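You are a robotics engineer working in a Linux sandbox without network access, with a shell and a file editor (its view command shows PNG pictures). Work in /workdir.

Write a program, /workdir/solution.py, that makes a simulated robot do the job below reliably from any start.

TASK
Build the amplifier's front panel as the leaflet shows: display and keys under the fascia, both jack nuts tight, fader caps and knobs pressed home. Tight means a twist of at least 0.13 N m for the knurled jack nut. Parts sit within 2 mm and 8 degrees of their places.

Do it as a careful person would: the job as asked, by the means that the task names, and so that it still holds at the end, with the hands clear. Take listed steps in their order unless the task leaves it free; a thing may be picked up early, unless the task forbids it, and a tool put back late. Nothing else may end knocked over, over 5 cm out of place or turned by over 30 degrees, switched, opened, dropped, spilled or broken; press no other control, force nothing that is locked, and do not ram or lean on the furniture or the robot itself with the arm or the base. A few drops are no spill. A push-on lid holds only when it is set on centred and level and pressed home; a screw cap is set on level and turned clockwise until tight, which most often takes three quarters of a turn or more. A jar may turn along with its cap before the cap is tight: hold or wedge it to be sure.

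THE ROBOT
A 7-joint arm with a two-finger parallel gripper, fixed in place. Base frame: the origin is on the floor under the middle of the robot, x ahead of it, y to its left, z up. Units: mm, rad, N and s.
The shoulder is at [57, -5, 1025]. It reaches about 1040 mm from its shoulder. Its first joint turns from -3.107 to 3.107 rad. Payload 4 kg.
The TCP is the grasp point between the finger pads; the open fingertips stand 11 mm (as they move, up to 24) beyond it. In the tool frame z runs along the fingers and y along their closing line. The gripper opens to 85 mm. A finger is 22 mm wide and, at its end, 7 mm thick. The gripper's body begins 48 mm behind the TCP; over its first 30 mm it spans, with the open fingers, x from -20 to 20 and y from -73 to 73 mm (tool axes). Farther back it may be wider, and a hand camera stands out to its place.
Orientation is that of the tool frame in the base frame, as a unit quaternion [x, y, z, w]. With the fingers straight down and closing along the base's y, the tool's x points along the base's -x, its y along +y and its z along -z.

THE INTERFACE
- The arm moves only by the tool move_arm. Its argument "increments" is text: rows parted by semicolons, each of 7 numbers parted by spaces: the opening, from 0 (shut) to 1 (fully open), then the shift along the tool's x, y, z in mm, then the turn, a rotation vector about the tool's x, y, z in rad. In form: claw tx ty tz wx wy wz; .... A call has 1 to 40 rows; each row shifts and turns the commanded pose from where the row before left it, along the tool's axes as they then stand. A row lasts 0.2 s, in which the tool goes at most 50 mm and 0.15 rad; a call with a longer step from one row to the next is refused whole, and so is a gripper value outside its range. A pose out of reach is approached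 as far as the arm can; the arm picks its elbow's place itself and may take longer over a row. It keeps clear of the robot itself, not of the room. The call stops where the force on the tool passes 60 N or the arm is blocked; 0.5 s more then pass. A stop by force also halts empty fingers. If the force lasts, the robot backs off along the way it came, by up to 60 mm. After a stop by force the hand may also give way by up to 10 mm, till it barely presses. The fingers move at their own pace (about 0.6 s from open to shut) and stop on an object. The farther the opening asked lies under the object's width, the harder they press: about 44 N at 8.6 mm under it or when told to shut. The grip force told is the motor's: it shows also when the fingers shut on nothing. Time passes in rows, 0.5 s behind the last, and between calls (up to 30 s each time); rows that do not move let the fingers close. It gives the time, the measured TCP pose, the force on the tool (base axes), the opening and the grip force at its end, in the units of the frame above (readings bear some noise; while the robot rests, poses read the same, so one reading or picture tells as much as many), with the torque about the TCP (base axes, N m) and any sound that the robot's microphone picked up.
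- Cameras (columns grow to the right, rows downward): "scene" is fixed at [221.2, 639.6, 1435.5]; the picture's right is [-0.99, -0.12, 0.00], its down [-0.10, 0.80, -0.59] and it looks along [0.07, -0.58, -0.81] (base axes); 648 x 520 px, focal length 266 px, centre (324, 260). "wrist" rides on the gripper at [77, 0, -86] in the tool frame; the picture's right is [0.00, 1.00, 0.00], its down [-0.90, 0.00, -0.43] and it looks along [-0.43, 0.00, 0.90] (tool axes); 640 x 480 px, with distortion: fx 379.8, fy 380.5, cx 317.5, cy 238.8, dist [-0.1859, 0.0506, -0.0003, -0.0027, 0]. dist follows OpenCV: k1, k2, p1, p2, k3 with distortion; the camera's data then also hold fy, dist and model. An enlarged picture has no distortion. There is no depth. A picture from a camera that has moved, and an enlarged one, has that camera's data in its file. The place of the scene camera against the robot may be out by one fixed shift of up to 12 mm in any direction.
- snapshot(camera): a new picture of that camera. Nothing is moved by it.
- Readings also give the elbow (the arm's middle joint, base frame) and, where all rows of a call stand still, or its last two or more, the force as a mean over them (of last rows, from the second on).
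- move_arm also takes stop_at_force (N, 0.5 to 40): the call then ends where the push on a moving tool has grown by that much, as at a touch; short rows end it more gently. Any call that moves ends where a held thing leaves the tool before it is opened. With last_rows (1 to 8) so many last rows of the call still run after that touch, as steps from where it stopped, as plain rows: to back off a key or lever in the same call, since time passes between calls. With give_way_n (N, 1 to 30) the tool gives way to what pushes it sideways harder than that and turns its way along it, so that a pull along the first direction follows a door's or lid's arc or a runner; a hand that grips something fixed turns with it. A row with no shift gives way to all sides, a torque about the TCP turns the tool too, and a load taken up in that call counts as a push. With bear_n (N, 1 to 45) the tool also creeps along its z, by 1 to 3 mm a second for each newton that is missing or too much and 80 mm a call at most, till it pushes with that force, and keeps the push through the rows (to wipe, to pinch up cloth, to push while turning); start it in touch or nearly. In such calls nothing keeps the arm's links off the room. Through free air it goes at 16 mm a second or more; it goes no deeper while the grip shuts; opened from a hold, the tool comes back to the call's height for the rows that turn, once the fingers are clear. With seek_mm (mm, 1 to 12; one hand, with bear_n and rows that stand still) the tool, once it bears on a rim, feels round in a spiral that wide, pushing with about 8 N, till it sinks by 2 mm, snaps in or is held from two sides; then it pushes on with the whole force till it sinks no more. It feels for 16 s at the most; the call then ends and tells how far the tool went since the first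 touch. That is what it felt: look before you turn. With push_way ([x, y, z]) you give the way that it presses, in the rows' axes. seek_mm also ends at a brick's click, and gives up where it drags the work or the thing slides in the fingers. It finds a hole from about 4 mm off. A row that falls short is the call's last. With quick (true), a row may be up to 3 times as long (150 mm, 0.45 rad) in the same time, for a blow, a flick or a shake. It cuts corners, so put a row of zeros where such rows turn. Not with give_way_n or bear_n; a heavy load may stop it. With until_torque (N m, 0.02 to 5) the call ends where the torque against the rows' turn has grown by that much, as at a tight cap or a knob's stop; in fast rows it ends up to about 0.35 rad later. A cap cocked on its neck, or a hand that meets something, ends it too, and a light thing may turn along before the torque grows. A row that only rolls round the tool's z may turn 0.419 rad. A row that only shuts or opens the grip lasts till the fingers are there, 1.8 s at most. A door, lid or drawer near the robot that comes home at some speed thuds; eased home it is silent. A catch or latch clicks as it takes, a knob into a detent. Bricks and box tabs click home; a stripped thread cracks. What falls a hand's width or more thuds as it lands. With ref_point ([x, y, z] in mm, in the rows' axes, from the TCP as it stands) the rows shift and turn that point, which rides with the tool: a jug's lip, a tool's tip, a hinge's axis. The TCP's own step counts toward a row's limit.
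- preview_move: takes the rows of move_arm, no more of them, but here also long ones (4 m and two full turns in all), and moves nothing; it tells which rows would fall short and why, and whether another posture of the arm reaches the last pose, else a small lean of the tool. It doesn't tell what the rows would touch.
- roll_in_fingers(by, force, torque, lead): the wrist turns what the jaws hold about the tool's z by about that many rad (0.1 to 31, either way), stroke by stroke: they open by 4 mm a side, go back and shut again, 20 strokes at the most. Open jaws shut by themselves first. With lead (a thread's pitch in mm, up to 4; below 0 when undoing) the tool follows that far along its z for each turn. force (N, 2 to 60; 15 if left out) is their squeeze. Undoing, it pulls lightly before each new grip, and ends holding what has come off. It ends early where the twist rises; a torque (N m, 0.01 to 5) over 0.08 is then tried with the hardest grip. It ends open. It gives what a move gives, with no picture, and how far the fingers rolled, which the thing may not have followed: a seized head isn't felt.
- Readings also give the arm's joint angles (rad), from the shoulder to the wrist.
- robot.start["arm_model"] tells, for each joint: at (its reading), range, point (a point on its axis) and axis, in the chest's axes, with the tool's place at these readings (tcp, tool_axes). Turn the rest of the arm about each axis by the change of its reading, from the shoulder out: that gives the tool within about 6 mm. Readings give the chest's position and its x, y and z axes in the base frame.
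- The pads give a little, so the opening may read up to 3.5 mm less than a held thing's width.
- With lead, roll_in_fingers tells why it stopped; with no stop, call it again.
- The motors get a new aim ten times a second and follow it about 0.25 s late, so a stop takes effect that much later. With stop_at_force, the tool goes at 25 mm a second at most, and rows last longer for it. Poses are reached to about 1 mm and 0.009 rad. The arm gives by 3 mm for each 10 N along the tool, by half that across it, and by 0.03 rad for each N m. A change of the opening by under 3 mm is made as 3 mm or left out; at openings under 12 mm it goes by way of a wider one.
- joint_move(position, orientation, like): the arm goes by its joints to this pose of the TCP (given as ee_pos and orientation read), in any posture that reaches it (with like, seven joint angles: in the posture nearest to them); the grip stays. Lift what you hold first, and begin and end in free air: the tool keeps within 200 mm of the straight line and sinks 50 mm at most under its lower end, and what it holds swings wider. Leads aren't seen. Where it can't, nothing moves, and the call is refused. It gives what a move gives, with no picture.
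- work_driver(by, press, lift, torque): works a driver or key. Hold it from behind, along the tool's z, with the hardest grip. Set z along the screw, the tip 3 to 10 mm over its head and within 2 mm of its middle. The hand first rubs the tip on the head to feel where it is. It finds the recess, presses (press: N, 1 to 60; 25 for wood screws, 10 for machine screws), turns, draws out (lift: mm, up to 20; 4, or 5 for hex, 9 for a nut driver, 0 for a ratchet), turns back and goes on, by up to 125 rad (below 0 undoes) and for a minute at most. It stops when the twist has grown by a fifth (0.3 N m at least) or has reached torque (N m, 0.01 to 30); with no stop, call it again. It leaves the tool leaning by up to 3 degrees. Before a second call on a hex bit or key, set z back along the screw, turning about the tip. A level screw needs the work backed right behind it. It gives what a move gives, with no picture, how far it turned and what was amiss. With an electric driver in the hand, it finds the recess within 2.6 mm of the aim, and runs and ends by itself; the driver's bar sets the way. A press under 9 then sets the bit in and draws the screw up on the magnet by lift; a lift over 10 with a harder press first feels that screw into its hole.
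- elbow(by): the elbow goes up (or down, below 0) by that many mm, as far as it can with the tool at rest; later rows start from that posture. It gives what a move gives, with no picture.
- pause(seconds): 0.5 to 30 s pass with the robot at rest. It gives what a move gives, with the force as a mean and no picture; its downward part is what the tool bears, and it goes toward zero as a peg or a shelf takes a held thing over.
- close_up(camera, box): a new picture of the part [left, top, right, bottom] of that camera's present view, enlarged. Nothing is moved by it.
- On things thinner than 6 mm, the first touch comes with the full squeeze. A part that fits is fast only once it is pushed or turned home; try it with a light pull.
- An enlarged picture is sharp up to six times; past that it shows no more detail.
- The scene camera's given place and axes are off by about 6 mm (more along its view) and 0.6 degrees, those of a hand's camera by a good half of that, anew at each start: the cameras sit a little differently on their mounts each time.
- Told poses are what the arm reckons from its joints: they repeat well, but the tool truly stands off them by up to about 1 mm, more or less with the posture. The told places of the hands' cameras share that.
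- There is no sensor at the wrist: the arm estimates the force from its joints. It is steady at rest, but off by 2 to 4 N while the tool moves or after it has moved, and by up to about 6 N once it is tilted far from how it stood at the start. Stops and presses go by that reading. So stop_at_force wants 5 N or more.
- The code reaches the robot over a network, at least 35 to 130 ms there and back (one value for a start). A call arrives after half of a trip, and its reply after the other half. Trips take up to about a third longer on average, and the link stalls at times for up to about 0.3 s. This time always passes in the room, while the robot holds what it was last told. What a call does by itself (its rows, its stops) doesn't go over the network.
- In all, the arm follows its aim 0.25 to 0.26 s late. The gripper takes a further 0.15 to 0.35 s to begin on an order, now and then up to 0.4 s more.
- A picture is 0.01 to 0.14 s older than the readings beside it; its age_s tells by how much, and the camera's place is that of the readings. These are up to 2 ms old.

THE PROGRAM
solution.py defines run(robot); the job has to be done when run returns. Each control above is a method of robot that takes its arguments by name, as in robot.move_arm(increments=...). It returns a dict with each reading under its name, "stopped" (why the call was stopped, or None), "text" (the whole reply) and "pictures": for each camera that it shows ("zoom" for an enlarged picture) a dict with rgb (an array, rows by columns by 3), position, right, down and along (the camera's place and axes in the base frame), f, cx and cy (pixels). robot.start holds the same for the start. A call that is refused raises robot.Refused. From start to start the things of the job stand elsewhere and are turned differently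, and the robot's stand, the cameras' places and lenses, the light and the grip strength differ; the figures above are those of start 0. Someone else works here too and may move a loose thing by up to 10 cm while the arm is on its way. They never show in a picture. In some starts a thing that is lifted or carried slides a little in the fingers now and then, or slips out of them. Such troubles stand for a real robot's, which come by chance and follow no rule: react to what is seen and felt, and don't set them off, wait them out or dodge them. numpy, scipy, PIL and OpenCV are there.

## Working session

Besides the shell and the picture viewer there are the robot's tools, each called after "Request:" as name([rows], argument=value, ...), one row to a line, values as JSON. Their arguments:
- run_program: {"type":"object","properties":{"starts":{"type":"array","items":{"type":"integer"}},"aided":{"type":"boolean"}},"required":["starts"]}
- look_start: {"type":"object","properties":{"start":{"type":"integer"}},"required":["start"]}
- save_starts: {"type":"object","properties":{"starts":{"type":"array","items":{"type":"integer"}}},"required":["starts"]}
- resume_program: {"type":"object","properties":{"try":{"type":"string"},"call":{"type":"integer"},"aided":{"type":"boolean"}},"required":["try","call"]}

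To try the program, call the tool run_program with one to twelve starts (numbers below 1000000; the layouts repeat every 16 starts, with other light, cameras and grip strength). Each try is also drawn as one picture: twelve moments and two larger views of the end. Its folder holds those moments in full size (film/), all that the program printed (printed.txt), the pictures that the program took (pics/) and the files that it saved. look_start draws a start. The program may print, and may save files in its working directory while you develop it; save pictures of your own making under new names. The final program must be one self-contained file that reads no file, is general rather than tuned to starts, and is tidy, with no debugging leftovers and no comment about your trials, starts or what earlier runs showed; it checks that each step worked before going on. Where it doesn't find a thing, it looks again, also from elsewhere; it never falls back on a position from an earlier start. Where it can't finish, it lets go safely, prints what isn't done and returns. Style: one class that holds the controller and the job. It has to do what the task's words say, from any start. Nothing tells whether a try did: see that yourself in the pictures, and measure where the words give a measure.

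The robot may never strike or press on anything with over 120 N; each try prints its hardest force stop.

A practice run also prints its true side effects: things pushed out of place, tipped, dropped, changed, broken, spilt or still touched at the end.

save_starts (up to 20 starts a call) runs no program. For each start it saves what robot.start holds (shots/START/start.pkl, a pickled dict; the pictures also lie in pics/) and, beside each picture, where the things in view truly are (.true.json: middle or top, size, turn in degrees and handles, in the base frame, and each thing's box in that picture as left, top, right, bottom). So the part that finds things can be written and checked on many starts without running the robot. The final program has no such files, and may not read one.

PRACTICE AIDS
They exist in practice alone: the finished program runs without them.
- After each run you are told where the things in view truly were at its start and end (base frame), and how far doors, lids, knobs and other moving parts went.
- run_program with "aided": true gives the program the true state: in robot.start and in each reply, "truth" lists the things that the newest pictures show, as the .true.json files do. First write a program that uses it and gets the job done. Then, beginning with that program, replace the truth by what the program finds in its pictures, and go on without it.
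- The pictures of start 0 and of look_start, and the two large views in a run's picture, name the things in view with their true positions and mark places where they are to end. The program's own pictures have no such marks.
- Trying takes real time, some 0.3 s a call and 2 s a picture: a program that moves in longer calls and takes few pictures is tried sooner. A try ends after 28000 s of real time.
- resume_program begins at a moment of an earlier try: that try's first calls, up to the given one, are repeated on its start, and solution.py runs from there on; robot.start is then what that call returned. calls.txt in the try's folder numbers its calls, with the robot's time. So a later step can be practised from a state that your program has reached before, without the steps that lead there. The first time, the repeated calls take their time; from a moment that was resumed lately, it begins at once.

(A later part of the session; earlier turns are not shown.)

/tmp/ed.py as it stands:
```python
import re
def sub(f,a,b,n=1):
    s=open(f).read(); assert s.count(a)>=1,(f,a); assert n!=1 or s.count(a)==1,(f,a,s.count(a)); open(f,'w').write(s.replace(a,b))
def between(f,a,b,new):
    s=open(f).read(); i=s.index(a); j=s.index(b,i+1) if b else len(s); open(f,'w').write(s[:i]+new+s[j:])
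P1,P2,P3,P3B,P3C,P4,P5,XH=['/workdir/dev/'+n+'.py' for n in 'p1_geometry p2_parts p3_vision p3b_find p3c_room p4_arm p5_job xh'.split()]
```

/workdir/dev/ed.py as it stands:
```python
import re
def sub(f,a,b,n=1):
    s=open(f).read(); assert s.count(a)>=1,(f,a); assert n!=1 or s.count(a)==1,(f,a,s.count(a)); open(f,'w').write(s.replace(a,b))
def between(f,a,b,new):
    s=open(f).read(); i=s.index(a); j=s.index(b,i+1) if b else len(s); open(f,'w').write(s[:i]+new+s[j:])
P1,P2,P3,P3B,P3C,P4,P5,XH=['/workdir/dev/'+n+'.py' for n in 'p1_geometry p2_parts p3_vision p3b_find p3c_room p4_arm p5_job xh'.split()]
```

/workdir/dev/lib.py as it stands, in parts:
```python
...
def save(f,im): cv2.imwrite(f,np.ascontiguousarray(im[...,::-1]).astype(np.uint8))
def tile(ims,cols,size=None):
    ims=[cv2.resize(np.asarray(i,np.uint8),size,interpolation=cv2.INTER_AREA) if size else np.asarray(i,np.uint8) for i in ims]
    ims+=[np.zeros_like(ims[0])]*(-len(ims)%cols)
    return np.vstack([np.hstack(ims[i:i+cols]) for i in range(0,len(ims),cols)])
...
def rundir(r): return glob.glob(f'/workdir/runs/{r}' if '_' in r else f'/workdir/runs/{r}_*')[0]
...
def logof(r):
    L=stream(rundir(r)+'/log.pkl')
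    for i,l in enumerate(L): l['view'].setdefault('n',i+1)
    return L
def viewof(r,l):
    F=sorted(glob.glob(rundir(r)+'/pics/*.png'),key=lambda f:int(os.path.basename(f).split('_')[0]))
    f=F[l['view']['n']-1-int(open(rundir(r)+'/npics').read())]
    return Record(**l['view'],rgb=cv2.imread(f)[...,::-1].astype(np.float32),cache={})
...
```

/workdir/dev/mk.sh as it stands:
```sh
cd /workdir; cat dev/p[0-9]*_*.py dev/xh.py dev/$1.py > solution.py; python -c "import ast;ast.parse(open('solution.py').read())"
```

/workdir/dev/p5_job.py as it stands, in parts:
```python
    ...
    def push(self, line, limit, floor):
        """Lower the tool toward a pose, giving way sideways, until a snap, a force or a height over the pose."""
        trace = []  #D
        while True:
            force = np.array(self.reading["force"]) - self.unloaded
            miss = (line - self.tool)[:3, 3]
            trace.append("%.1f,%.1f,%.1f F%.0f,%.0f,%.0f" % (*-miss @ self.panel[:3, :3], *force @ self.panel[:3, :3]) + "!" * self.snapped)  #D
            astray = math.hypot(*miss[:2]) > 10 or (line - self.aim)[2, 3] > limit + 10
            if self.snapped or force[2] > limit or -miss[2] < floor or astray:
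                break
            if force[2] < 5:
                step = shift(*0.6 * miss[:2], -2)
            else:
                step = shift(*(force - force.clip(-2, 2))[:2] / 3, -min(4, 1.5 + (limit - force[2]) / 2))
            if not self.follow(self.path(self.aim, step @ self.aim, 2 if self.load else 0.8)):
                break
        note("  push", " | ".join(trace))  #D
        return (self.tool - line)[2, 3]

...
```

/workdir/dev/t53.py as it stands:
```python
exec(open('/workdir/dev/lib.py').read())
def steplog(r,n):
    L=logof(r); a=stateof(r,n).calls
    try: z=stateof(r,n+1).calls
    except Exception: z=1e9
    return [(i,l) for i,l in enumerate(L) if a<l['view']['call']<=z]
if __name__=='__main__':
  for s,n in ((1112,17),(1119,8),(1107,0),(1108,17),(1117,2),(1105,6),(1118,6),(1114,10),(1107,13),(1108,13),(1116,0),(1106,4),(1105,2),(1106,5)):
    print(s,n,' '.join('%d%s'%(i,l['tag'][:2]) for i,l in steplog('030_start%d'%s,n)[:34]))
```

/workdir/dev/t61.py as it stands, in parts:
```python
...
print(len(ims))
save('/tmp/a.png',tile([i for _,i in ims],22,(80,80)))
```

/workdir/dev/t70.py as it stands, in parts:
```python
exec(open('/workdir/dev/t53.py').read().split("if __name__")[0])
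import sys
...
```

```bash
cd /workdir; python - <<'E'
exec(open('/workdir/dev/ed.py').read())
sub(P5,'''2 if self.load else 0.8)):''','''2)):''')
E
cat dev/xf.py; sed -n '/== 6 /,/== 7 /p' runs/034_start1143/notes.txt | grep -v "^stock" | cut -c1-200;  sed -n '/== 11 /,/== 12 /p' runs/034_start1137/notes.txt | cut -c1-200; sed -n '/== 0 /,/== 1 /p' runs/034_start1138/notes.txt | head -8 | cut -c1-200; awk '$1>=30 && $1<=44' runs/034_start1138/joints.txt | cut -d' ' -f1,2,4-
```

```text
class Clumsy(Dev):
    def slip(self,stations,stride,swing,lo=0.0):
        poses=[self.aim]
        for s in stations: poses+=self.path(poses[-1],s,stride,swing)
        poses=poses[1:]; k=int(RNG.uniform(lo,.9)*len(poses)); poses=(poses+[poses[-1]]*3)[:k+3]
        self.follow(poses,[0.0]*k+[1.0]*3); note('  !! DROP row',k,self.show(self.tool)[:3])
        self.move(shift(z=30)@self.aim); self.set_opening(0)
    def checkpoint(self,left):
        Dev.checkpoint(self,left); DUE[0]=RNG.random()<{'display':.6,'fascia':.6,'volume knob':.9}.get(left[0][0],.4)
    def carry_fascia(self,*poses):
        if len(poses)>1 and DUE[0]:
            DUE[0]=False; self.move(*[p@inverse(self.load.held) for p in poses[:-1]],stride=15,swing=.08)
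            goal=shift(*RNG.uniform(-8,8,2))@poses[-1]@turn(z=RNG.uniform(-.1,.1))
            self.slip([goal@inverse(self.load.held)],15,.08,.4); return False
        return Dev.carry_fascia(self,*poses)
    def bring(self,goal):
        if DUE[0]:
            DUE[0]=False; self.slip(self.way_over(goal@inverse(self.load.held),CLEAR_HEIGHT),30,.12); return False
        return Dev.bring(self,goal)
    def steps(self):
        def safe(f):
            try: f()
            except RuntimeError as e: note('  !! FAILED',e); print('failed:',e); self.put_away()
        return [(n,functools.partial(safe,f)) if n!='fascia' else (n,f) for n,f in Dev.steps(self)]
DUE=[False]
def run(robot):
    global RNG
    RNG=np.random.default_rng(int(robot.start['pictures']['wrist']['rgb'].sum()))
    Clumsy(Counted(robot)).build()
== 6 fascia call 204 log 51 t 260.7 cpu 17
  plan 0.01 8 lean 0.00 0.00 roll 0.26 0.20 tip [-150.  -26.    9.] to [ 0.   0.  35.8]
  panel 0.73 518 [ 0.16  0.14  0.01 -0.32  0.24  1.43]
  fascia 1.00 266 [ 0.46 -0.43 -0.14  1.33 -0.29 -0.54]
  grip 7.6 [ 0.09 -0.   -0.1   0.   -1.11 -0.  ] [-0.1, -0.2, 0.2]
  ** call 214 move_arm stopped in row 6: the held thing left the tool; the commanded pose is now the measured one w 0.0 [435.4, 245.0, 864.3]
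  seated 0.51 [  1.24  -0.35  -4.78 -26.99  -0.56   1.63]
  fits ['0.99', '0.43']
fascia 0.99 [  -1.14 -127.09    0.23   -0.14    0.1    -0.03]
  plan 0.01 8 lean 0.00 0.00 roll 0.26 0.20 tip [-150.  -26.    9.] to [ 0.   0.  35.8]
  panel 0.75 535 [ 0.07  0.36  0.15 -0.23  0.42 -0.01]
  fascia 0.19 50 [ 1.45 -0.11  0.15 -0.26 -0.74 -0.4 ]
  seated 0.58 [  -0.45   -1.24   -1.29 -120.37    1.05    0.15]
  posture [-0.34  0.07 -0.53 -0.01  0.73 -0.09 -0.61]
  fits ['0.99', '0.46']
fascia 0.99 [ -56.6  -117.54    0.58   -0.07    0.06   -0.08]
  plan 0.01 8 lean 0.00 0.00 roll 0.13 0.20 tip [-150.  -26.    9.] to [ 0.   0.  35.8]
  panel 0.75 532 [-0.16 -0.1   0.14 -0.45  0.83  0.81]
  fascia 0.99 267 [ 0.21 -0.52 -0.08  0.25  0.03 -1.12]
  grip 7.6 [-0.53  0.   -0.12  0.   -7.06 -0.  ] [-1.7, 1.4, -0.5]
  fascia 1.00 175 [-0.03 -0.72 -1.05 -0.19  4.79 -0.06]
  fascia 0.97 169 [-0.01  0.03 -0.27  0.49  1.6   0.28]
  fascia 1.00 175 [-0.03  0.02 -0.04 -0.85  0.32 -0.07]
  push 0.2,-0.2,22.8 F0,0,0 | -0.1,0.3,20.7 F0,-0,0 | -0.4,0.2,18.6 F0,0,-0 | 0.6,0.6,16.5 F0,-0,-0 | -0.2,-0.5,14.5 F-0,-0,-0 | -0.2,-0.3,12.8 F-0,-0,0 | -0.1,0.3,10.9 F-0,0,0 | -0.1,0.1,9.0 F-0,0,0 
  posture [-0.32  0.08 -0.56 -0.02  0.73 -0.05 -0.56]
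  seated 0.93 [ 0.03  0.51  0.93 -2.74  0.82 -5.65]
== 7 nut 1 call 311 log 87 t 403.2 cpu 30
== 11 fader cap 3 call 548 log 108 t 911.9 cpu 80
    id key cap white (0, 0, 0) 0.34 0.41
    id jack nut brass (0, 0, 0) 0.20 0.07
    id fader cap black (0, 0, 0) 0.81 1.00
    id tone knob blue (0, 0, 0) 0.26 0.18
    id volume knob silver (0, 0, 0) 0.18 0.72
  plan 0.44 16 lean 0.00 0.00 roll -1.00 -1.20 tip [0.  0.  4.5] to [23.  13.  39.9]
  take 0.99 [-0.15 -0.44  0.  ]
  grip 16.1 [-0.07 -0.    0.24  0.    7.61  0.  ] [0.0, 2.0, 0.3]
  ** call 558 move_arm stopped in row 4: the held thing left the tool; the commanded pose is now the measured one w 0.0 [500.7, 178.7, 874.5]
stock bla-fad(-412,-13)0.28 bla-fad(-407,14)0.28 bla-fad(-133,-218)0.85 bla-fad(-2,-227)0.84 bla-fad(-75,-222)0.84 red-ton(240,-136)0.83 sil-vol(245,20)0.86 gre-ton(275,-85)0.75 blu-ton(224,-56)0.61
  newcomer 0.24 [-25.5  31.5]
  posture [-0.46  0.12 -0.68 -0.02  1.41 -0.2  -1.26]
tumbled 0.33 black False [  14.71    6.49   48.91 -113.04  111.37    1.22] lean 2.77
    id key cap white (0, 0, 0) 0.34 0.14
    id jack nut brass (0, 0, 0) 0.30 0.21
    id fader cap black (0, 0, 0) 0.85 1.00
    id tone knob blue (0, 0, 0) 0.28 0.09
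    id volume knob silver (0, 0, 0) 0.20 0.78
  plan 0.40 16 lean 0.00 0.00 roll 0.36 -1.20 tip [0.  0.  4.5] to [23.  13.  39.9]
  take 1.00 [-0.14 -0.22  0.01]
  grip 16.1 [-0.08 -0.   -0.26  0.   -1.83 -0.  ] [-0.1, 1.0, -1.0]
  held 0.86/74 0.86/74 0.92/79 [-0.26  0.17 -0.64 -0.35  0.55  1.35]
  panel 0.63 177 [ 0.57  0.14  0.34  0.02 -0.36 -0.69]
  push 0.1,-0.3,13.2 F0,0,0 | 0.1,-0.1,10.5 F-0,1,-0 | 0.2,0.1,8.4 F-0,-1,-1 | -0.2,-0.1,7.1 F-1,-1,-1 | -0.3,0.5,5.1 F-2,-1,-1 | -0.3,0.5,3.2 F-2,-2,-1
  push -0.3,0.5,3.2 F-2,-2,-1 | -0.2,0.5,1.7 F-3,-1,0 | -0.2,0.5,1.6 F-3,-2,2 | -0.2,0.5,1.6 F-3,-3,4 | -0.3,0.5,1.5 F-3,-2,7 | -0.2,0.4,1.5 F-3,-3,11 | -0.3,0.3,1.3 F-4,-3,16 | -0.4,-0.2,0.3 F-3,-5,2
  panel 0.55 255 [ 0.32  0.64  0.33 -0.03 -0.63 -0.42]
  check 0.70 [ 0.05  0.05  0.45 -0.27  0.69 -0.49]
== 12 fader cap 4 call 613 log 128 t 1013.2 cpu 95
== 0 display call 32 log 7 t 47.0 cpu 8
  astray [  1.43   0.35  -5.01  10.56 -61.77   0.44] [1.365, 0.41, -0.815, 2.271, 1.122, 0.546, -1.45]
  posture [-0.64  0.13 -0.81 -0.02  0.52  0.24 -0.51]
  ** REFUSED joint_move it found no way there; nothing moved
  astray [ 14.5    1.23 -32.35   5.95 -34.66  -1.37] [1.218, 0.374, -1.007, 2.243, 1.051, 0.634, -1.379]
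display 0.86 [-360.44 -134.55   -3.72    6.73   -8.98   43.18]
  plan 0.70 22 lean 0.19 0.00 roll -1.48 -1.26 tip [0. 0. 9.] to [-74.   22.   28.4]
  take 0.94 [ 0.03  0.08 -0.01]
31 47.0 1.379 0.525 -0.332 1.517 0.206 0.984 -0.155 47.5 528.8 950.6 85.2 0.9 -0.6 -1.2
33 54.3 1.194 0.644 -0.449 1.684 -0.098 0.977 0.072 -4.0 436.7 878.0 85.2 -0.1 1.6 -1.0
35 57.0 1.894 0.733 -0.34 1.466 0.482 1.299 -0.764 -97.8 433.3 878.0 85.2 0.1 -1.6 -0.4
37 59.9 1.365 0.41 -0.815 2.271 1.122 0.546 -1.45 -54.2 367.0 872.9 85.2 -0.6 0.9 -1.7
38 61.1 1.112 0.312 -1.07 2.115 0.705 0.737 -1.014 -54.4 366.6 938.5 85.2 0.1 0.0 -1.6
39 62.1 0.948 0.248 -1.222 2.025 0.562 0.852 -0.857 -54.6 365.8 982.8 85.2 0.4 0.1 -0.4
40 66.6 1.155 0.838 -0.023 0.782 0.014 1.522 0.431 306.5 576.5 981.7 85.2 0.1 0.9 -1.2
41 72.7 1.218 0.374 -1.007 2.243 1.051 0.634 -1.379 -54.9 367.9 903.2 85.2 0.2 0.1 0.3
43 78.8 1.485 0.695 -0.641 1.95 0.922 0.709 -1.948 -52.1 432.3 809.4 33.1 -0.5 1.4 -0.5
```

```bash
cd /workdir; sh dev/mk.sh xf
```

```text
(no output)
```

Request:
run_program(starts=[1144,1145,1146,1147,1148,1149,1150,1151,1152,1153,1154,1158], aided=true)

```text
start 1144: the program ran to its end; ended at 1897 s after 1119 calls; force stops 0; side effects: none; picture: runs/037_start1144/film.png
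truly, at the start (base frame, mm): fascia plate middle [441.0, -183.0, 766.0], turned -85.0 degrees; display module middle [277.0, -6.0, 753.0], turned -42.0 degrees; key cap middle [563.0, 139.0, 758.0], turned -90.0 degrees; key cap middle [567.0, 89.0, 758.0], turned -85.0 degrees; key cap middle [572.0, 39.0, 758.0], turned -80.0 degrees; key cap middle [510.0, 109.0, 758.0], turned -90.0 degrees; key cap middle [515.0, 59.0, 758.0], turned -85.0 degrees; knurled jack nut middle [424.0, 116.0, 753.0], turned -85.0 degrees; knurled jack nut middle [418.0, 59.0, 753.0], turned -1.0 degrees; fader cap middle [337.0, -82.0, 756.0], turned -89.0 degrees; fader cap middle [342.0, -137.0, 756.0], turned -85.0 degrees; fader cap middle [340.0, -165.0, 756.0], turned -132.0 degrees; fader cap middle [339.0, -256.0, 756.0], turned -163.0 degrees; fader cap middle [356.0, -301.0, 756.0], turned -85.0 degrees; tone knob middle [536.0, -401.0, 758.0], turned -85.0 degrees; tone knob middle [522.0, -467.0, 758.0], turned -85.0 degrees
truly, at the end (base frame, mm): fascia plate middle [572.0, -172.0, 802.0], turned -85.0 degrees; display module middle [586.0, -96.0, 783.0], turned -85.0 degrees; key cap middle [582.0, -46.0, 787.0], turned -175.0 degrees; key cap middle [542.0, -92.0, 787.0], turned -85.0 degrees; key cap middle [544.0, -118.0, 787.0], turned -85.0 degrees; key cap middle [546.0, -144.0, 787.0], turned 95.0 degrees; key cap middle [549.0, -170.0, 787.0], turned -174.0 degrees; knurled jack nut middle [560.0, -289.0, 792.0], turned -142.0 degrees; knurled jack nut middle [539.0, -58.0, 792.0], turned -27.0 degrees; fader cap middle [595.0, -144.0, 796.0], turned -84.0 degrees; fader cap middle [605.0, -240.0, 796.0], turned -85.0 degrees; fader cap middle [595.0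, -217.0, 796.0], turned 96.0 degrees; fader cap middle [586.0, -193.0, 796.0], turned 95.0 degrees; fader cap middle [589.0, -169.0, 796.0], turned -85.0 degrees; tone knob middle [552.0, -200.0, 799.0], turned -69.0 degrees; tone knob middle [554.0, -229.0, 799.0], turned -99.0 degrees
The front panel is built.

start 1145: the program ran to its end; ended at 2161 s after 1254 calls; force stops 0; side effects: none; picture: runs/037_start1145/film.png
truly, at the start (base frame, mm): fascia plate middle [622.0, 138.0, 766.0], turned -47.0 degrees; display module middle [403.0, 172.0, 753.0], turned 29.0 degrees; key cap middle [518.0, 466.0, 758.0], turned -52.0 degrees; key cap middle [553.0, 430.0, 758.0], turned -47.0 degrees; key cap middle [606.0, 395.0, 758.0], turned 82.0 degrees; key cap middle [506.0, 419.0, 758.0], turned -163.0 degrees; key cap middle [551.0, 378.0, 758.0], turned 50.0 degrees; knurled jack nut middle [421.0, 343.0, 753.0], turned -171.0 degrees; knurled jack nut middle [468.0, 316.0, 753.0], turned -47.0 degrees; fader cap middle [480.0, 177.0, 756.0], turned 132.0 degrees; fader cap middle [511.0, 143.0, 756.0], turned -74.0 degrees; fader cap middle [554.0, 94.0, 756.0], turned -21.0 degrees; fader cap middle [591.0, 33.0, 756.0], turned -51.0 degrees; fader cap middle [629.0, -7.0, 756.0], turned -47.0 degrees; tone knob middle [831.0, 26.0, 758.0], turned -47.0 degrees; tone knob middle [861.0, -35.0, 758.0], turned -47.0 degrees
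truly, at the end (base frame, mm): fascia plate middle [719.0, 228.0, 802.0], turned -47.0 degrees; display module middle [683.0, 297.0, 783.0], turned -47.0 degrees; key cap middle [648.0, 333.0, 787.0], turned -136.0 degrees; key cap middle [645.0, 273.0, 787.0], turned -47.0 degrees; key cap middle [663.0, 254.0, 787.0], turned -46.0 degrees; key cap middle [681.0, 235.0, 787.0], turned -47.0 degrees; key cap middle [699.0, 216.0, 787.0], turned 43.0 degrees; knurled jack nut middle [622.0, 297.0, 792.0], turned 162.0 degrees; knurled jack nut middle [782.0, 129.0, 792.0], turned -93.0 degrees; fader cap middle [730.0, 241.0, 796.0], turned 135.0 degrees; fader cap middle [743.0, 221.0, 796.0], turned -46.0 degrees; fader cap middle [765.0, 208.0, 796.0], turned 134.0 degrees; fader cap middle [787.0, 196.0, 796.0], turned -47.0 degrees; fader cap middle [719.0, 264.0, 796.0], turned -47.0 degrees; tone knob middle [720.0, 194.0, 799.0], turned -35.0 degrees; tone knob middle [740.0, 172.0, 799.0], turned 1.0 degrees
The front panel is built.

start 1146: the program ran to its end; ended at 908 s after 494 calls; force stops 0; side effects: none; picture: runs/037_start1146/film.png
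truly, at the start (base frame, mm): fascia plate middle [373.0, -329.0, 766.0], turned -96.0 degrees; display module middle [376.0, -7.0, 758.0], turned 99.0 degrees; key cap middle [555.0, -37.0, 758.0], turned -101.0 degrees; key cap middle [550.0, -86.0, 758.0], turned -96.0 degrees; key cap middle [544.0, -136.0, 758.0], turned -91.0 degrees; key cap middle [498.0, -56.0, 758.0], turned -101.0 degrees; key cap middle [501.0, -108.0, 758.0], turned -7.0 degrees; knurled jack nut middle [415.0, -32.0, 753.0], turned -96.0 degrees; knurled jack nut middle [408.0, -96.0, 753.0], turned -96.0 degrees; fader cap middle [290.0, -209.0, 756.0], turned -100.0 degrees; fader cap middle [284.0, -264.0, 756.0], turned -96.0 degrees; fader cap middle [278.0, -319.0, 756.0], turned -92.0 degrees; fader cap middle [272.0, -373.0, 756.0], turned -100.0 degrees; fader cap middle [267.0, -428.0, 756.0], turned -96.0 degrees; tone knob middle [423.0, -561.0, 758.0], turned -96.0 degrees; tone knob middle [396.0, -623.0, 758.0], turned -96.0 degrees
truly, at the end (base frame, mm): fascia plate middle [373.0, -332.0, 766.0], turned -96.0 degrees; display module middle [532.0, -272.0, 783.0], turned -96.0 degrees; key cap middle [537.0, -222.0, 787.0], turned 174.0 degrees; key cap middle [489.0, -259.0, 787.0], turned -96.0 degrees; key cap middle [486.0, -285.0, 787.0], turned -96.0 degrees; key cap middle [483.0, -311.0, 787.0], turned 174.0 degrees; key cap middle [481.0, -336.0, 787.0], turned -6.0 degrees; knurled jack nut middle [415.0, -32.0, 753.0], turned -96.0 degrees; knurled jack nut middle [408.0, -96.0, 753.0], turned -96.0 degrees; fader cap middle [290.0, -209.0, 756.0], turned -100.0 degrees; fader cap middle [284.0, -264.0, 756.0], turned -96.0 degrees; fader cap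 middle [278.0, -319.0, 756.0], turned -92.0 degrees; fader cap middle [272.0, -373.0, 756.0], turned -100.0 degrees; fader cap middle [267.0, -428.0, 756.0], turned -96.0 degrees; tone knob middle [423.0, -561.0, 758.0], turned -96.0 degrees; tone knob middle [396.0, -623.0, 758.0], turned -96.0 degrees
Stopped: the fascia would not go on. Not done: fascia, nut 1, nut 2, fader cap 1, fader cap 2, fader cap 3, fader cap 4, fader cap 5, blue tone knob, green tone knob, red tone knob, volume knob.

start 1147: the program ran to its end; ended at 2314 s after 1305 calls; force stops 0; side effects: none; picture: runs/037_start1147/film.png
truly, at the start (base frame, mm): fascia plate middle [560.0, 258.0, 766.0], turned -41.0 degrees; display module middle [419.0, 392.0, 758.0], turned 56.0 degrees; key cap middle [424.0, 575.0, 758.0], turned -46.0 degrees; key cap middle [462.0, 542.0, 758.0], turned -41.0 degrees; key cap middle [500.0, 509.0, 758.0], turned -36.0 degrees; key cap middle [407.0, 517.0, 758.0], turned -46.0 degrees; key cap middle [445.0, 484.0, 758.0], turned -41.0 degrees; knurled jack nut middle [349.0, 460.0, 753.0], turned -79.0 degrees; knurled jack nut middle [389.0, 420.0, 753.0], turned -41.0 degrees; fader cap middle [423.0, 276.0, 756.0], turned 23.0 degrees; fader cap middle [444.0, 244.0, 756.0], turned 104.0 degrees; fader cap middle [481.0, 237.0, 756.0], turned -141.0 degrees; fader cap middle [550.0, 163.0, 756.0], turned 157.0 degrees; fader cap middle [582.0, 137.0, 756.0], turned -32.0 degrees; tone knob middle [779.0, 167.0, 758.0], turned -41.0 degrees; tone knob middle [815.0, 110.0, 758.0], turned -41.0 degrees
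truly, at the end (base frame, mm): fascia plate middle [647.0, 357.0, 802.0], turned -41.0 degrees; display module middle [605.0, 422.0, 783.0], turned -41.0 degrees; key cap middle [567.0, 455.0, 787.0], turned -131.0 degrees; key cap middle [570.0, 394.0, 787.0], turned -41.0 degrees; key cap middle [590.0, 377.0, 787.0], turned -41.0 degrees; key cap middle [609.0, 360.0, 787.0], turned -131.0 degrees; key cap middle [629.0, 343.0, 787.0], turned -131.0 degrees; knurled jack nut middle [720.0, 264.0, 792.0], turned -139.0 degrees; knurled jack nut middle [544.0, 416.0, 792.0], turned -47.0 degrees; fader cap middle [644.0, 393.0, 796.0], turned 139.0 degrees; fader cap middle [718.0, 331.0, 796.0], turned -41.0 degrees; fader cap middle [672.0, 351.0, 796.0], turned -41.0 degrees; fader cap middle [657.0, 371.0, 796.0], turned 139.0 degrees; fader cap middle [695.0, 341.0, 796.0], turned -40.0 degrees; tone knob middle [652.0, 323.0, 799.0], turned -41.0 degrees; tone knob middle [674.0, 303.0, 799.0], turned -54.0 degrees
The front panel is built.

start 1148: the program ran to its end; ended at 2334 s after 1344 calls; force stops 0; side effects: none; picture: runs/037_start1148/film.png
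truly, at the start (base frame, mm): fascia plate middle [382.0, -298.0, 766.0], turned 82.0 degrees; display module middle [245.0, -17.0, 752.0], turned 145.0 degrees; key cap middle [530.0, 30.0, 758.0], turned -95.0 degrees; key cap middle [530.0, -20.0, 758.0], turned -90.0 degrees; key cap middle [531.0, -70.0, 758.0], turned -85.0 degrees; key cap middle [475.0, 4.0, 758.0], turned -95.0 degrees; key cap middle [476.0, -46.0, 758.0], turned -90.0 degrees; knurled jack nut middle [390.0, 19.0, 753.0], turned -90.0 degrees; knurled jack nut middle [381.0, -52.0, 753.0], turned 112.0 degrees; fader cap middle [287.0, -172.0, 756.0], turned -94.0 degrees; fader cap middle [287.0, -227.0, 756.0], turned -90.0 degrees; fader cap middle [270.0, -296.0, 756.0], turned -122.0 degrees; fader cap middle [288.0, -337.0, 756.0], turned -94.0 degrees; fader cap middle [289.0, -392.0, 756.0], turned -90.0 degrees; tone knob middle [460.0, -506.0, 758.0], turned -90.0 degrees; tone knob middle [440.0, -571.0, 758.0], turned -90.0 degrees
truly, at the end (base frame, mm): fascia plate middle [514.0, -281.0, 802.0], turned -90.0 degrees; display module middle [535.0, -207.0, 784.0], turned -89.0 degrees; key cap middle [534.0, -156.0, 787.0], turned -180.0 degrees; key cap middle [490.0, -199.0, 787.0], turned -89.0 degrees; key cap middle [491.0, -225.0, 787.0], turned -90.0 degrees; key cap middle [491.0, -251.0, 787.0], turned -90.0 degrees; key cap middle [491.0, -277.0, 787.0], turned -89.0 degrees; knurled jack nut middle [490.0, -165.0, 792.0], turned -116.0 degrees; knurled jack nut middle [492.0, -397.0, 792.0], turned 40.0 degrees; fader cap middle [539.0, -255.0, 796.0], turned -90.0 degrees; fader cap middle [542.0, -351.0, 796.0], turned -89.0 degrees; fader cap middle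 [534.0, -327.0, 796.0], turned -89.0 degrees; fader cap middle [526.0, -303.0, 796.0], turned -89.0 degrees; fader cap middle [531.0, -279.0, 796.0], turned -89.0 degrees; tone knob middle [491.0, -307.0, 799.0], turned -76.0 degrees; tone knob middle [492.0, -337.0, 799.0], turned -90.0 degrees
The front panel is built.

start 1149: the program ran to its end; ended at 1587 s after 1024 calls; force stops 0; side effects: none; picture: runs/037_start1149/film.png
truly, at the start (base frame, mm): fascia plate middle [540.0, 156.0, 766.0], turned -49.0 degrees; display module middle [263.0, 257.0, 752.0], turned -120.0 degrees; key cap middle [451.0, 489.0, 758.0], turned -54.0 degrees; key cap middle [484.0, 451.0, 758.0], turned -49.0 degrees; key cap middle [517.0, 413.0, 758.0], turned -44.0 degrees; key cap middle [426.0, 434.0, 758.0], turned -54.0 degrees; key cap middle [459.0, 397.0, 758.0], turned -49.0 degrees; knurled jack nut middle [352.0, 378.0, 753.0], turned 153.0 degrees; knurled jack nut middle [394.0, 341.0, 753.0], turned -49.0 degrees; fader cap middle [396.0, 178.0, 756.0], turned -53.0 degrees; fader cap middle [432.0, 136.0, 756.0], turned -49.0 degrees; fader cap middle [468.0, 94.0, 756.0], turned -45.0 degrees; fader cap middle [485.0, 45.0, 756.0], turned 47.0 degrees; fader cap middle [540.0, 11.0, 756.0], turned -49.0 degrees; tone knob middle [743.0, 35.0, 758.0], turned -49.0 degrees; tone knob middle [746.0, -24.0, 758.0], turned 84.0 degrees
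truly, at the end (base frame, mm): fascia plate middle [640.0, 242.0, 802.0], turned -49.0 degrees; display module middle [608.0, 312.0, 783.0], turned -49.0 degrees; key cap middle [575.0, 350.0, 787.0], turned -139.0 degrees; key cap middle [569.0, 289.0, 787.0], turned -49.0 degrees; key cap middle [586.0, 270.0, 787.0], turned -49.0 degrees; key cap middle [603.0, 250.0, 787.0], turned -139.0 degrees; key cap middle [620.0, 231.0, 787.0], turned -139.0 degrees; knurled jack nut middle [547.0, 315.0, 792.0], turned 112.0 degrees; knurled jack nut middle [699.0, 140.0, 792.0], turned -107.0 degrees; fader cap middle [652.0, 254.0, 796.0], turned -49.0 degrees; fader cap middle [664.0, 233.0, 796.0], turned -49.0 degrees; fader cap middle [685.0, 220.0, 796.0], turned -49.0 degrees; fader cap middle [707.0, 207.0, 796.0], turned -49.0 degrees; fader cap middle [643.0, 278.0, 796.0], turned -49.0 degrees; tone knob middle [640.0, 208.0, 799.0], turned -49.0 degrees; tone knob middle [659.0, 185.0, 799.0], turned 67.0 degrees
The front panel is built.

start 1150: the program ran to its end; ended at 1022 s after 550 calls; force stops 0; side effects: none; picture: runs/037_start1150/film.png
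truly, at the start (base frame, mm): fascia plate middle [574.0, 240.0, 766.0], turned -45.0 degrees; display module middle [305.0, 324.0, 754.0], turned 67.0 degrees; key cap middle [477.0, 572.0, 758.0], turned -125.0 degrees; key cap middle [495.0, 530.0, 758.0], turned -45.0 degrees; key cap middle [531.0, 495.0, 758.0], turned -40.0 degrees; key cap middle [455.0, 512.0, 758.0], turned 82.0 degrees; key cap middle [474.0, 473.0, 758.0], turned -45.0 degrees; knurled jack nut middle [368.0, 459.0, 753.0], turned -45.0 degrees; knurled jack nut middle [434.0, 418.0, 753.0], turned -86.0 degrees; fader cap middle [439.0, 260.0, 756.0], turned -48.0 degrees; fader cap middle [465.0, 242.0, 756.0], turned -79.0 degrees; fader cap middle [507.0, 173.0, 756.0], turned -41.0 degrees; fader cap middle [546.0, 134.0, 756.0], turned -49.0 degrees; fader cap middle [578.0, 111.0, 756.0], turned 36.0 degrees; tone knob middle [787.0, 135.0, 758.0], turned -45.0 degrees; tone knob middle [827.0, 63.0, 758.0], turned 7.0 degrees
truly, at the end (base frame, mm): fascia plate middle [600.0, 267.0, 786.0], turned -44.0 degrees; display module middle [629.0, 401.0, 783.0], turned -45.0 degrees; key cap middle [593.0, 436.0, 787.0], turned 135.0 degrees; key cap middle [592.0, 375.0, 787.0], turned -45.0 degrees; key cap middle [611.0, 357.0, 787.0], turned 135.0 degrees; key cap middle [629.0, 338.0, 787.0], turned -45.0 degrees; key cap middle [648.0, 320.0, 787.0], turned 135.0 degrees; knurled jack nut middle [368.0, 459.0, 753.0], turned -45.0 degrees; knurled jack nut middle [434.0, 418.0, 753.0], turned -86.0 degrees; fader cap middle [439.0, 261.0, 756.0], turned -48.0 degrees; fader cap middle [465.0, 242.0, 756.0], turned -79.0 degrees; fader cap middle [507.0, 173.0, 756.0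], turned -41.0 degrees; fader cap middle [546.0, 134.0, 756.0], turned -49.0 degrees; fader cap middle [578.0, 111.0, 756.0], turned 36.0 degrees; tone knob middle [787.0, 135.0, 758.0], turned -45.0 degrees; tone knob middle [827.0, 63.0, 758.0], turned 7.0 degrees
Stopped: the fascia would not go on. Not done: fascia, nut 1, nut 2, fader cap 1, fader cap 2, fader cap 3, fader cap 4, fader cap 5, blue tone knob, green tone knob, red tone knob, volume knob.

start 1151: the program ran to its end; ended at 1519 s after 1006 calls; force stops 0; side effects: none; picture: runs/037_start1151/film.png
truly, at the start (base frame, mm): fascia plate middle [415.0, -176.0, 766.0], turned -86.0 degrees; display module middle [442.0, 177.0, 753.0], turned -110.0 degrees; key cap middle [541.0, 145.0, 758.0], turned -91.0 degrees; key cap middle [544.0, 95.0, 758.0], turned -86.0 degrees; key cap middle [548.0, 45.0, 758.0], turned -81.0 degrees; key cap middle [488.0, 115.0, 758.0], turned -91.0 degrees; key cap middle [491.0, 66.0, 758.0], turned -86.0 degrees; fader cap middle [316.0, -47.0, 756.0], turned 175.0 degrees; fader cap middle [331.0, -108.0, 756.0], turned 33.0 degrees; fader cap middle [328.0, -167.0, 756.0], turned -61.0 degrees; fader cap middle [331.0, -222.0, 756.0], turned 155.0 degrees; fader cap middle [342.0, -276.0, 756.0], turned 86.0 degrees; tone knob middle [506.0, -395.0, 758.0], turned -86.0 degrees; tone knob middle [491.0, -461.0, 758.0], turned -86.0 degrees; tone knob middle [414.0, -414.0, 758.0], turned -154.0 degrees; volume knob middle [583.0, -409.0, 759.0], turned -86.0 degrees
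truly, at the end (base frame, mm): fascia plate middle [544.0, -166.0, 802.0], turned -86.0 degrees; display module middle [561.0, -91.0, 783.0], turned -86.0 degrees; key cap middle [557.0, -41.0, 787.0], turned -176.0 degrees; key cap middle [516.0, -86.0, 787.0], turned -86.0 degrees; key cap middle [518.0, -112.0, 787.0], turned -86.0 degrees; key cap middle [520.0, -138.0, 787.0], turned -176.0 degrees; key cap middle [522.0, -164.0, 787.0], turned -175.0 degrees; knurled jack nut middle [531.0, -283.0, 792.0], turned -38.0 degrees; knurled jack nut middle [514.0, -52.0, 792.0], turned 60.0 degrees; fader cap middle [568.0, -139.0, 796.0], turned 95.0 degrees; fader cap middle [562.0, -163.0, 796.0], turned -86.0 degrees; fader cap middle [578.0, -235.0, 796.0], turned -86.0 degrees; fader cap middle [568.0, -211.0, 796.0], turned 94.0 degrees; fader cap middle [559.0, -188.0, 796.0], turned 94.0 degrees; tone knob middle [524.0, -193.0, 799.0], turned -71.0 degrees; tone knob middle [527.0, -223.0, 799.0], turned -99.0 degrees
The front panel is built.

start 1152: the program ran to its end; ended at 2054 s after 1172 calls; force stops 0; side effects: panel display on the floor; picture: runs/037_start1152/film.png
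truly, at the start (base frame, mm): fascia plate middle [499.0, 289.0, 766.0], turned -39.0 degrees; display module middle [319.0, 229.0, 749.0], turned 131.0 degrees; key cap middle [368.0, 612.0, 758.0], turned 7.0 degrees; key cap middle [393.0, 570.0, 758.0], turned -39.0 degrees; key cap middle [432.0, 538.0, 758.0], turned -34.0 degrees; key cap middle [339.0, 543.0, 758.0], turned -44.0 degrees; key cap middle [400.0, 518.0, 758.0], turned -86.0 degrees; knurled jack nut middle [273.0, 487.0, 753.0], turned -39.0 degrees; knurled jack nut middle [324.0, 446.0, 753.0], turned -39.0 degrees; fader cap middle [354.0, 311.0, 756.0], turned -3.0 degrees; fader cap middle [384.0, 283.0, 756.0], turned -75.0 degrees; fader cap middle [439.0, 215.0, 756.0], turned -35.0 degrees; fader cap middle [481.0, 181.0, 756.0], turned -43.0 degrees; fader cap middle [524.0, 146.0, 756.0], turned -39.0 degrees; tone knob middle [721.0, 204.0, 758.0], turned -39.0 degrees; tone knob middle [758.0, 148.0, 758.0], turned -39.0 degrees
truly, at the end (base frame, mm): fascia plate middle [583.0, 391.0, 802.0], turned -39.0 degrees; key cap middle [500.0, 486.0, 787.0], turned -40.0 degrees; key cap middle [505.0, 425.0, 787.0], turned 51.0 degrees; key cap middle [525.0, 409.0, 787.0], turned -39.0 degrees; key cap middle [545.0, 392.0, 787.0], turned -129.0 degrees; key cap middle [565.0, 376.0, 787.0], turned 140.0 degrees; knurled jack nut middle [479.0, 447.0, 792.0], turned -65.0 degrees; knurled jack nut middle [658.0, 300.0, 792.0], turned -97.0 degrees; fader cap middle [655.0, 367.0, 796.0], turned -39.0 degrees; fader cap middle [631.0, 376.0, 796.0], turned 141.0 degrees; fader cap middle [608.0, 386.0, 796.0], turned -39.0 degrees; fader cap middle [593.0, 405.0, 796.0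], turned -39.0 degrees; fader cap middle [580.0, 426.0, 796.0], turned -39.0 degrees; tone knob middle [589.0, 357.0, 799.0], turned -39.0 degrees; tone knob middle [612.0, 338.0, 799.0], turned -32.0 degrees; tone knob middle [635.0, 319.0, 799.0], turned -106.0 degrees
failed: no black display was found
failed: the volume knob lies where the hand cannot take it
The front panel is built.

start 1153: the program ran to its end; ended at 1654 s after 1013 calls; force stops 0; side effects: none; picture: runs/037_start1153/film.png
truly, at the start (base frame, mm): fascia plate middle [544.0, 237.0, 766.0], turned -40.0 degrees; display module middle [291.0, 271.0, 752.0], turned 126.0 degrees; key cap middle [402.0, 551.0, 758.0], turned -45.0 degrees; key cap middle [440.0, 519.0, 758.0], turned -40.0 degrees; key cap middle [466.0, 498.0, 758.0], turned -21.0 degrees; key cap middle [386.0, 492.0, 758.0], turned -45.0 degrees; key cap middle [434.0, 465.0, 758.0], turned -169.0 degrees; knurled jack nut middle [320.0, 437.0, 753.0], turned -40.0 degrees; knurled jack nut middle [379.0, 387.0, 753.0], turned 72.0 degrees; fader cap middle [386.0, 254.0, 756.0], turned 59.0 degrees; fader cap middle [428.0, 214.0, 756.0], turned -23.0 degrees; fader cap middle [483.0, 164.0, 756.0], turned -36.0 degrees; fader cap middle [525.0, 129.0, 756.0], turned -44.0 degrees; fader cap middle [568.0, 94.0, 756.0], turned -40.0 degrees; tone knob middle [765.0, 151.0, 758.0], turned -40.0 degrees; tone knob middle [785.0, 97.0, 758.0], turned 142.0 degrees
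truly, at the end (base frame, mm): fascia plate middle [629.0, 338.0, 802.0], turned -40.0 degrees; display module middle [585.0, 402.0, 783.0], turned -40.0 degrees; key cap middle [547.0, 434.0, 787.0], turned -129.0 degrees; key cap middle [551.0, 373.0, 787.0], turned -40.0 degrees; key cap middle [571.0, 357.0, 787.0], turned -130.0 degrees; key cap middle [591.0, 340.0, 787.0], turned -130.0 degrees; key cap middle [611.0, 323.0, 787.0], turned 140.0 degrees; knurled jack nut middle [525.0, 395.0, 792.0], turned -67.0 degrees; knurled jack nut middle [703.0, 247.0, 792.0], turned 4.0 degrees; fader cap middle [677.0, 323.0, 796.0], turned -40.0 degrees; fader cap middle [654.0, 333.0, 796.0], turned -40.0 degrees; fader cap middle [700.0, 314.0, 796.0], turned -40.0 degrees; fader cap middle [639.0, 352.0, 796.0], turned -40.0 degrees; fader cap middle [625.0, 374.0, 796.0], turned -40.0 degrees; tone knob middle [634.0, 304.0, 799.0], turned -24.0 degrees; tone knob middle [657.0, 285.0, 799.0], turned 129.0 degrees
The front panel is built.

start 1154: the program ran to its end; ended at 2067 s after 1216 calls; force stops 0; side effects: none; picture: runs/037_start1154/film.png
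truly, at the start (base frame, mm): fascia plate middle [312.0, 455.0, 766.0], turned 2.0 degrees; display module middle [-50.0, 437.0, 753.0], turned 45.0 degrees; key cap middle [-3.0, 594.0, 758.0], turned -3.0 degrees; key cap middle [47.0, 596.0, 758.0], turned 2.0 degrees; key cap middle [24.0, 540.0, 758.0], turned -3.0 degrees; key cap middle [74.0, 542.0, 758.0], turned 2.0 degrees; knurled jack nut middle [12.0, 455.0, 753.0], turned 2.0 degrees; fader cap middle [220.0, 361.0, 756.0], turned -16.0 degrees; fader cap middle [260.0, 358.0, 756.0], turned 2.0 degrees; fader cap middle [303.0, 365.0, 756.0], turned -86.0 degrees; fader cap middle [370.0, 362.0, 756.0], turned -2.0 degrees; fader cap middle [425.0, 364.0, 756.0], turned 2.0 degrees; tone knob middle [534.0, 537.0, 758.0], turned 2.0 degrees; tone knob middle [600.0, 520.0, 758.0], turned 2.0 degrees; tone knob middle [552.0, 458.0, 758.0], turned 2.0 degrees; volume knob middle [552.0, 613.0, 759.0], turned 2.0 degrees
truly, at the end (base frame, mm): fascia plate middle [307.0, 586.0, 802.0], turned 2.0 degrees; display module middle [233.0, 605.0, 783.0], turned 2.0 degrees; key cap middle [183.0, 603.0, 787.0], turned -88.0 degrees; key cap middle [226.0, 561.0, 787.0], turned 2.0 degrees; key cap middle [252.0, 562.0, 787.0], turned 2.0 degrees; key cap middle [278.0, 562.0, 787.0], turned -88.0 degrees; key cap middle [304.0, 563.0, 787.0], turned -88.0 degrees; knurled jack nut middle [424.0, 567.0, 792.0], turned -43.0 degrees; knurled jack nut middle [192.0, 560.0, 792.0], turned 27.0 degrees; fader cap middle [282.0, 611.0, 796.0], turned 2.0 degrees; fader cap middle [378.0, 616.0, 796.0], turned 2.0 degrees; fader cap middle [330.0, 599.0, 796.0], turned -178.0 degrees; fader cap middle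 [354.0, 607.0, 796.0], turned 2.0 degrees; fader cap middle [306.0, 603.0, 796.0], turned -178.0 degrees; tone knob middle [334.0, 564.0, 799.0], turned 17.0 degrees; tone knob middle [364.0, 565.0, 799.0], turned -11.0 degrees
failed: the tone knob lies where the hand cannot take it
The front panel is built.

start 1158: the program ran to its end; ended at 2045 s after 1252 calls; force stops 0; side effects: none; picture: runs/037_start1158/film.png
truly, at the start (base frame, mm): fascia plate middle [318.0, 400.0, 766.0], turned -6.0 degrees; display module middle [108.0, 304.0, 758.0], turned -156.0 degrees; key cap middle [27.0, 583.0, 758.0], turned -11.0 degrees; key cap middle [76.0, 578.0, 758.0], turned -6.0 degrees; key cap middle [126.0, 572.0, 758.0], turned -1.0 degrees; key cap middle [45.0, 526.0, 758.0], turned -11.0 degrees; key cap middle [79.0, 517.0, 758.0], turned 81.0 degrees; knurled jack nut middle [21.0, 443.0, 753.0], turned -6.0 degrees; knurled jack nut middle [86.0, 436.0, 753.0], turned -6.0 degrees; fader cap middle [198.0, 317.0, 756.0], turned -10.0 degrees; fader cap middle [253.0, 311.0, 756.0], turned -6.0 degrees; fader cap middle [307.0, 305.0, 756.0], turned -2.0 degrees; fader cap middle [362.0, 299.0, 756.0], turned -10.0 degrees; fader cap middle [417.0, 293.0, 756.0], turned -6.0 degrees; tone knob middle [550.0, 449.0, 758.0], turned -6.0 degrees; tone knob middle [605.0, 429.0, 758.0], turned 80.0 degrees
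truly, at the end (base frame, mm): fascia plate middle [333.0, 530.0, 802.0], turned -6.0 degrees; display module middle [262.0, 559.0, 783.0], turned -6.0 degrees; key cap middle [212.0, 565.0, 787.0], turned -96.0 degrees; key cap middle [249.0, 517.0, 787.0], turned -6.0 degrees; key cap middle [275.0, 514.0, 787.0], turned -7.0 degrees; key cap middle [300.0, 511.0, 787.0], turned 174.0 degrees; key cap middle [326.0, 508.0, 787.0], turned -6.0 degrees; knurled jack nut middle [446.0, 495.0, 792.0], turned -66.0 degrees; knurled jack nut middle [215.0, 520.0, 792.0], turned -33.0 degrees; fader cap middle [311.0, 558.0, 796.0], turned -7.0 degrees; fader cap middle [382.0, 544.0, 796.0], turned -6.0 degrees; fader cap middle [357.0, 540.0, 796.0], turned -6.0 degrees; fader cap middle [406.0, 549.0, 796.0], turned -6.0 degrees; fader cap middle [334.0, 547.0, 796.0], turned -6.0 degrees; tone knob middle [356.0, 505.0, 799.0], turned 9.0 degrees; tone knob middle [386.0, 501.0, 799.0], turned 63.0 degrees
failed: no silver volume knob was found
The front panel is built.
```

```bash
cd /workdir; grep -c DROP runs/037*/notes.txt | cut -d: -f2 | paste -sd' '; sed -n '/== 6 /,$p' runs/037_start1146/notes.txt | grep -v "^stock\|posture\|  panel\|fits" | cut -c1-150; echo; sed -n '/== 6 /,$p' runs/037_start1150/notes.txt | grep -v "^stock\|posture\|  panel" | cut -c1-150
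```

```text
7 7 5 7 10 5 5 7 7 8 11 8
== 6 fascia call 408 log 122 t 676.9 cpu 122
  plan 0.02 8 lean 0.00 0.00 roll 0.42 0.31 tip [-150.  -26.    9.] to [ 0.   0.  35.8]
  fascia 0.98 252 [ 0.27 -0.24  0.7   0.8  -0.68  0.29]
  grip 7.8 [-0.67  0.    0.78  0.   -2.55  0.  ] [-0.7, 0.0, 0.7]
  fascia 1.00 163 [-0.28 -0.28 -0.82  5.31  3.9   1.46]
  !! DROP row 5 [-145.62  -42.64  113.57]
  seated 0.57 [ -0.4   -0.33  -1.94 -32.88  17.39  -0.63]
fascia 0.50 [   0.44 -129.42   30.63    0.47   -3.01 -179.39]
fascia 0.53 [   0.55 -129.04   32.05    1.33   -1.5  -179.48]
fascia 0.35 [  -3.78 -128.47   32.78    4.93   -0.49 -178.48]
fascia 0.53 [   0.54 -129.2    32.38    1.17   -1.96 -179.32]

== 6 fascia call 473 log 141 t 821.6 cpu 194
  plan 0.00 8 lean 0.00 0.00 roll 0.09 0.07 tip [-150.  -26.    9.] to [ 0.   0.  35.8]
  fascia 0.99 263 [ 0.31 -0.14 -0.11  1.28  0.18 -0.11]
  grip 7.6 [ 0.37 -0.   -0.35  0.   -2.13  0.  ] [0.4, -0.9, 0.4]
  fascia 1.00 175 [-0.22 -0.05 -0.73  1.6   4.19  2.8 ]
  !! DROP row 5 [-151.39  -44.66  115.01]
  seated 0.50 [  1.04   0.23  -4.59 -20.13  -4.2   11.13]
  fits ['0.40', '0.40']
  fits ['0.40', '0.40', '0.33', '0.39']
fascia 0.40 [ -27.69 -334.49    1.14    0.22    0.04  179.97]
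  fits ['0.40', '0.39']
  fits ['0.40', '0.39', '0.34', '0.48']
fascia 0.48 [ 124.13 -328.22   37.27   -2.03  -53.65 -171.61]
  fits ['0.34', '0.43']
  fits ['0.34', '0.43', '0.33', '0.38']
fascia 0.43 [  63.07 -335.1    -0.23   -0.1    -0.17 -179.94]
  fits ['0.38', '0.41']
  fits ['0.38', '0.41', '0.43', '0.44']
fascia 0.44 [ -28.85 -326.43   43.84   -5.7    59.39  169.14]
```

```bash
cd /workdir; python - <<'E'
exec(open('/workdir/dev/t53.py').read().split("if __name__")[0])
ims=[]
for r,k in (('037_start1146',-6),('037_start1150',-6),('037_start1150',-13)):
    L=[l for l in logof(r) if l['tag']=='survey']; ims.append(viewof(r,L[k]).rgb)
for r in ('037_start1152','037_start1154','037_start1158'):
    s=open(rundir(r)+'/notes.txt').read(); i=s.rindex('FAILED'); n=int(re.findall(r'== (\d+)',s[:i])[-1])
    L=[l for _,l in steplog(r,n) if l['tag']=='survey']; ims.append(viewof(r,L[-6]).rgb)
    t=s[s.rindex('== %d '%n,0,i):i]; print(r,*[x[:140] for x in t.split('\n') if not re.match('stock|  posture|    id',x)][:16],sep='\n')
save('/tmp/a.png',tile(ims,3,(560,420)))
E
sed -n '/== 0 /,/== 1 /p' runs/037_start1152/notes.txt | grep  "plan\|DROP\|^display" | head -8| cut -c1-150
```

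```text
037_start1152
== 17 volume knob call 1132 log 306 t 1949.3 cpu 345
  plan 0.79 32 lean 0.18 0.17 roll 0.03 -0.46 tip [-0.69  0.    7.05] to [112.  19.  40.]
  take 0.70 [ 0.26  0.1  -0.  ]
  grip 31.6 [-0.34 -0.   -0.5   0.    0.87  0.  ] [0.6, 1.4, 2.4]
  ** call 1144 move_arm None heard: thud w 85.2 [698.3, 316.1, 873.7]
  !! DROP row 4 [136.26  16.02 125.85]
  newcomer 0.60 [193.5  19.5]
  newcomer 0.43 [ 36.  -10.5]
  newcomer 0.43 [ 1.5 19.5]
tumbled 0.70 silver False [187.2   18.16   0.71   0.33   0.43  -7.78] lean 0.01
  no plan
  !! 
037_start1154
== 16 red tone knob call 1066 log 252 t 1786.1 cpu 243
  plan 0.31 18 lean 0.00 0.00 roll 0.07 -0.48 tip [0.  0.  6.5] to [ 86. -22.  40.]
  take 0.87 [-0.17 -0.17  0.01]
  grip 18.0 [-0.06 -0.    0.26 -0.   -0.96 -0.  ] [-2.1, 0.3, 0.8]
  !! DROP row 9 [ 86.12 -22.06 101.34]
  newcomer 0.86 [ 72.  -10.5]
  newcomer 0.05 [-123.    22.5]
tumbled 0.66 red False [ 79.05 -16.87  48.46  45.92 -94.97 -97.6 ] lean 1.54
  no plan
  !! 
037_start1158
== 17 volume knob call 1046 log 250 t 1692.2 cpu 316
  plan 0.34 32 lean 0.00 0.00 roll -0.12 -0.79 tip [0. 0. 7.] to [112.  19.  40.]
  take 0.75 [-0.77  0.03  0.01]
  grip 32.0 [-0.6   0.    0.29  0.   -1.25 -0.  ] [-0.3, -0.8, 0.9]
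  !! DROP row 5 [111.79  19.23 125.15]
  newcomer 0.55 [127.5  19.5]
  newcomer 0.48 [207.  33.]
  newcomer 0.46 [37.5 -7.5]
tumbled 0.25 silver False [127.92  11.75  33.18  56.43 -59.18 -82.47] lean 1.28
tumbled 0.02 silver False [216.95  51.73  21.49  87.92 -23.9  -23.66] lean 1.57
tumbled 0.29 silver True [23.64 -2.27 40.25 83.33 44.06 42.8 ] lean 1.59
tumbled 0.19 silver False [126.34   5.19  44.54  53.36 -65.86 -88.9 ] lean 1.30
  newcomer 0.54 [39. -3.]
  newcomer 0.47 [129.   19.5]
  newcomer 0.45 [214.5  40.5]
tumbled 0.24 silver True [24.21 -1.22 35.52 44.3  99.1  99.23] lean 1.57
display 0.65 [-100.3  -290.86   10.33  -15.93 -179.2    -4.15]
  no plan
  plan 12.77 66 lean 0.05 0.00 roll 0.01 1.32 tip [ 0.   0.  14.7] to [ 290. -196.   17.]
  !! DROP row 5 [  39.2  -256.29  124.35]
display 0.29 [-100.37 -301.7    23.75  -86.77   -8.46   -2.51]
display 0.44 [-71.31  21.75  31.95  -1.19  -0.2   -0.03]
display 0.29 [-362.51 -251.2    -2.42  -56.22  -56.16   76.75]
display 0.28 [-116.62 -301.9    23.46  -86.81   11.61    3.41]
```

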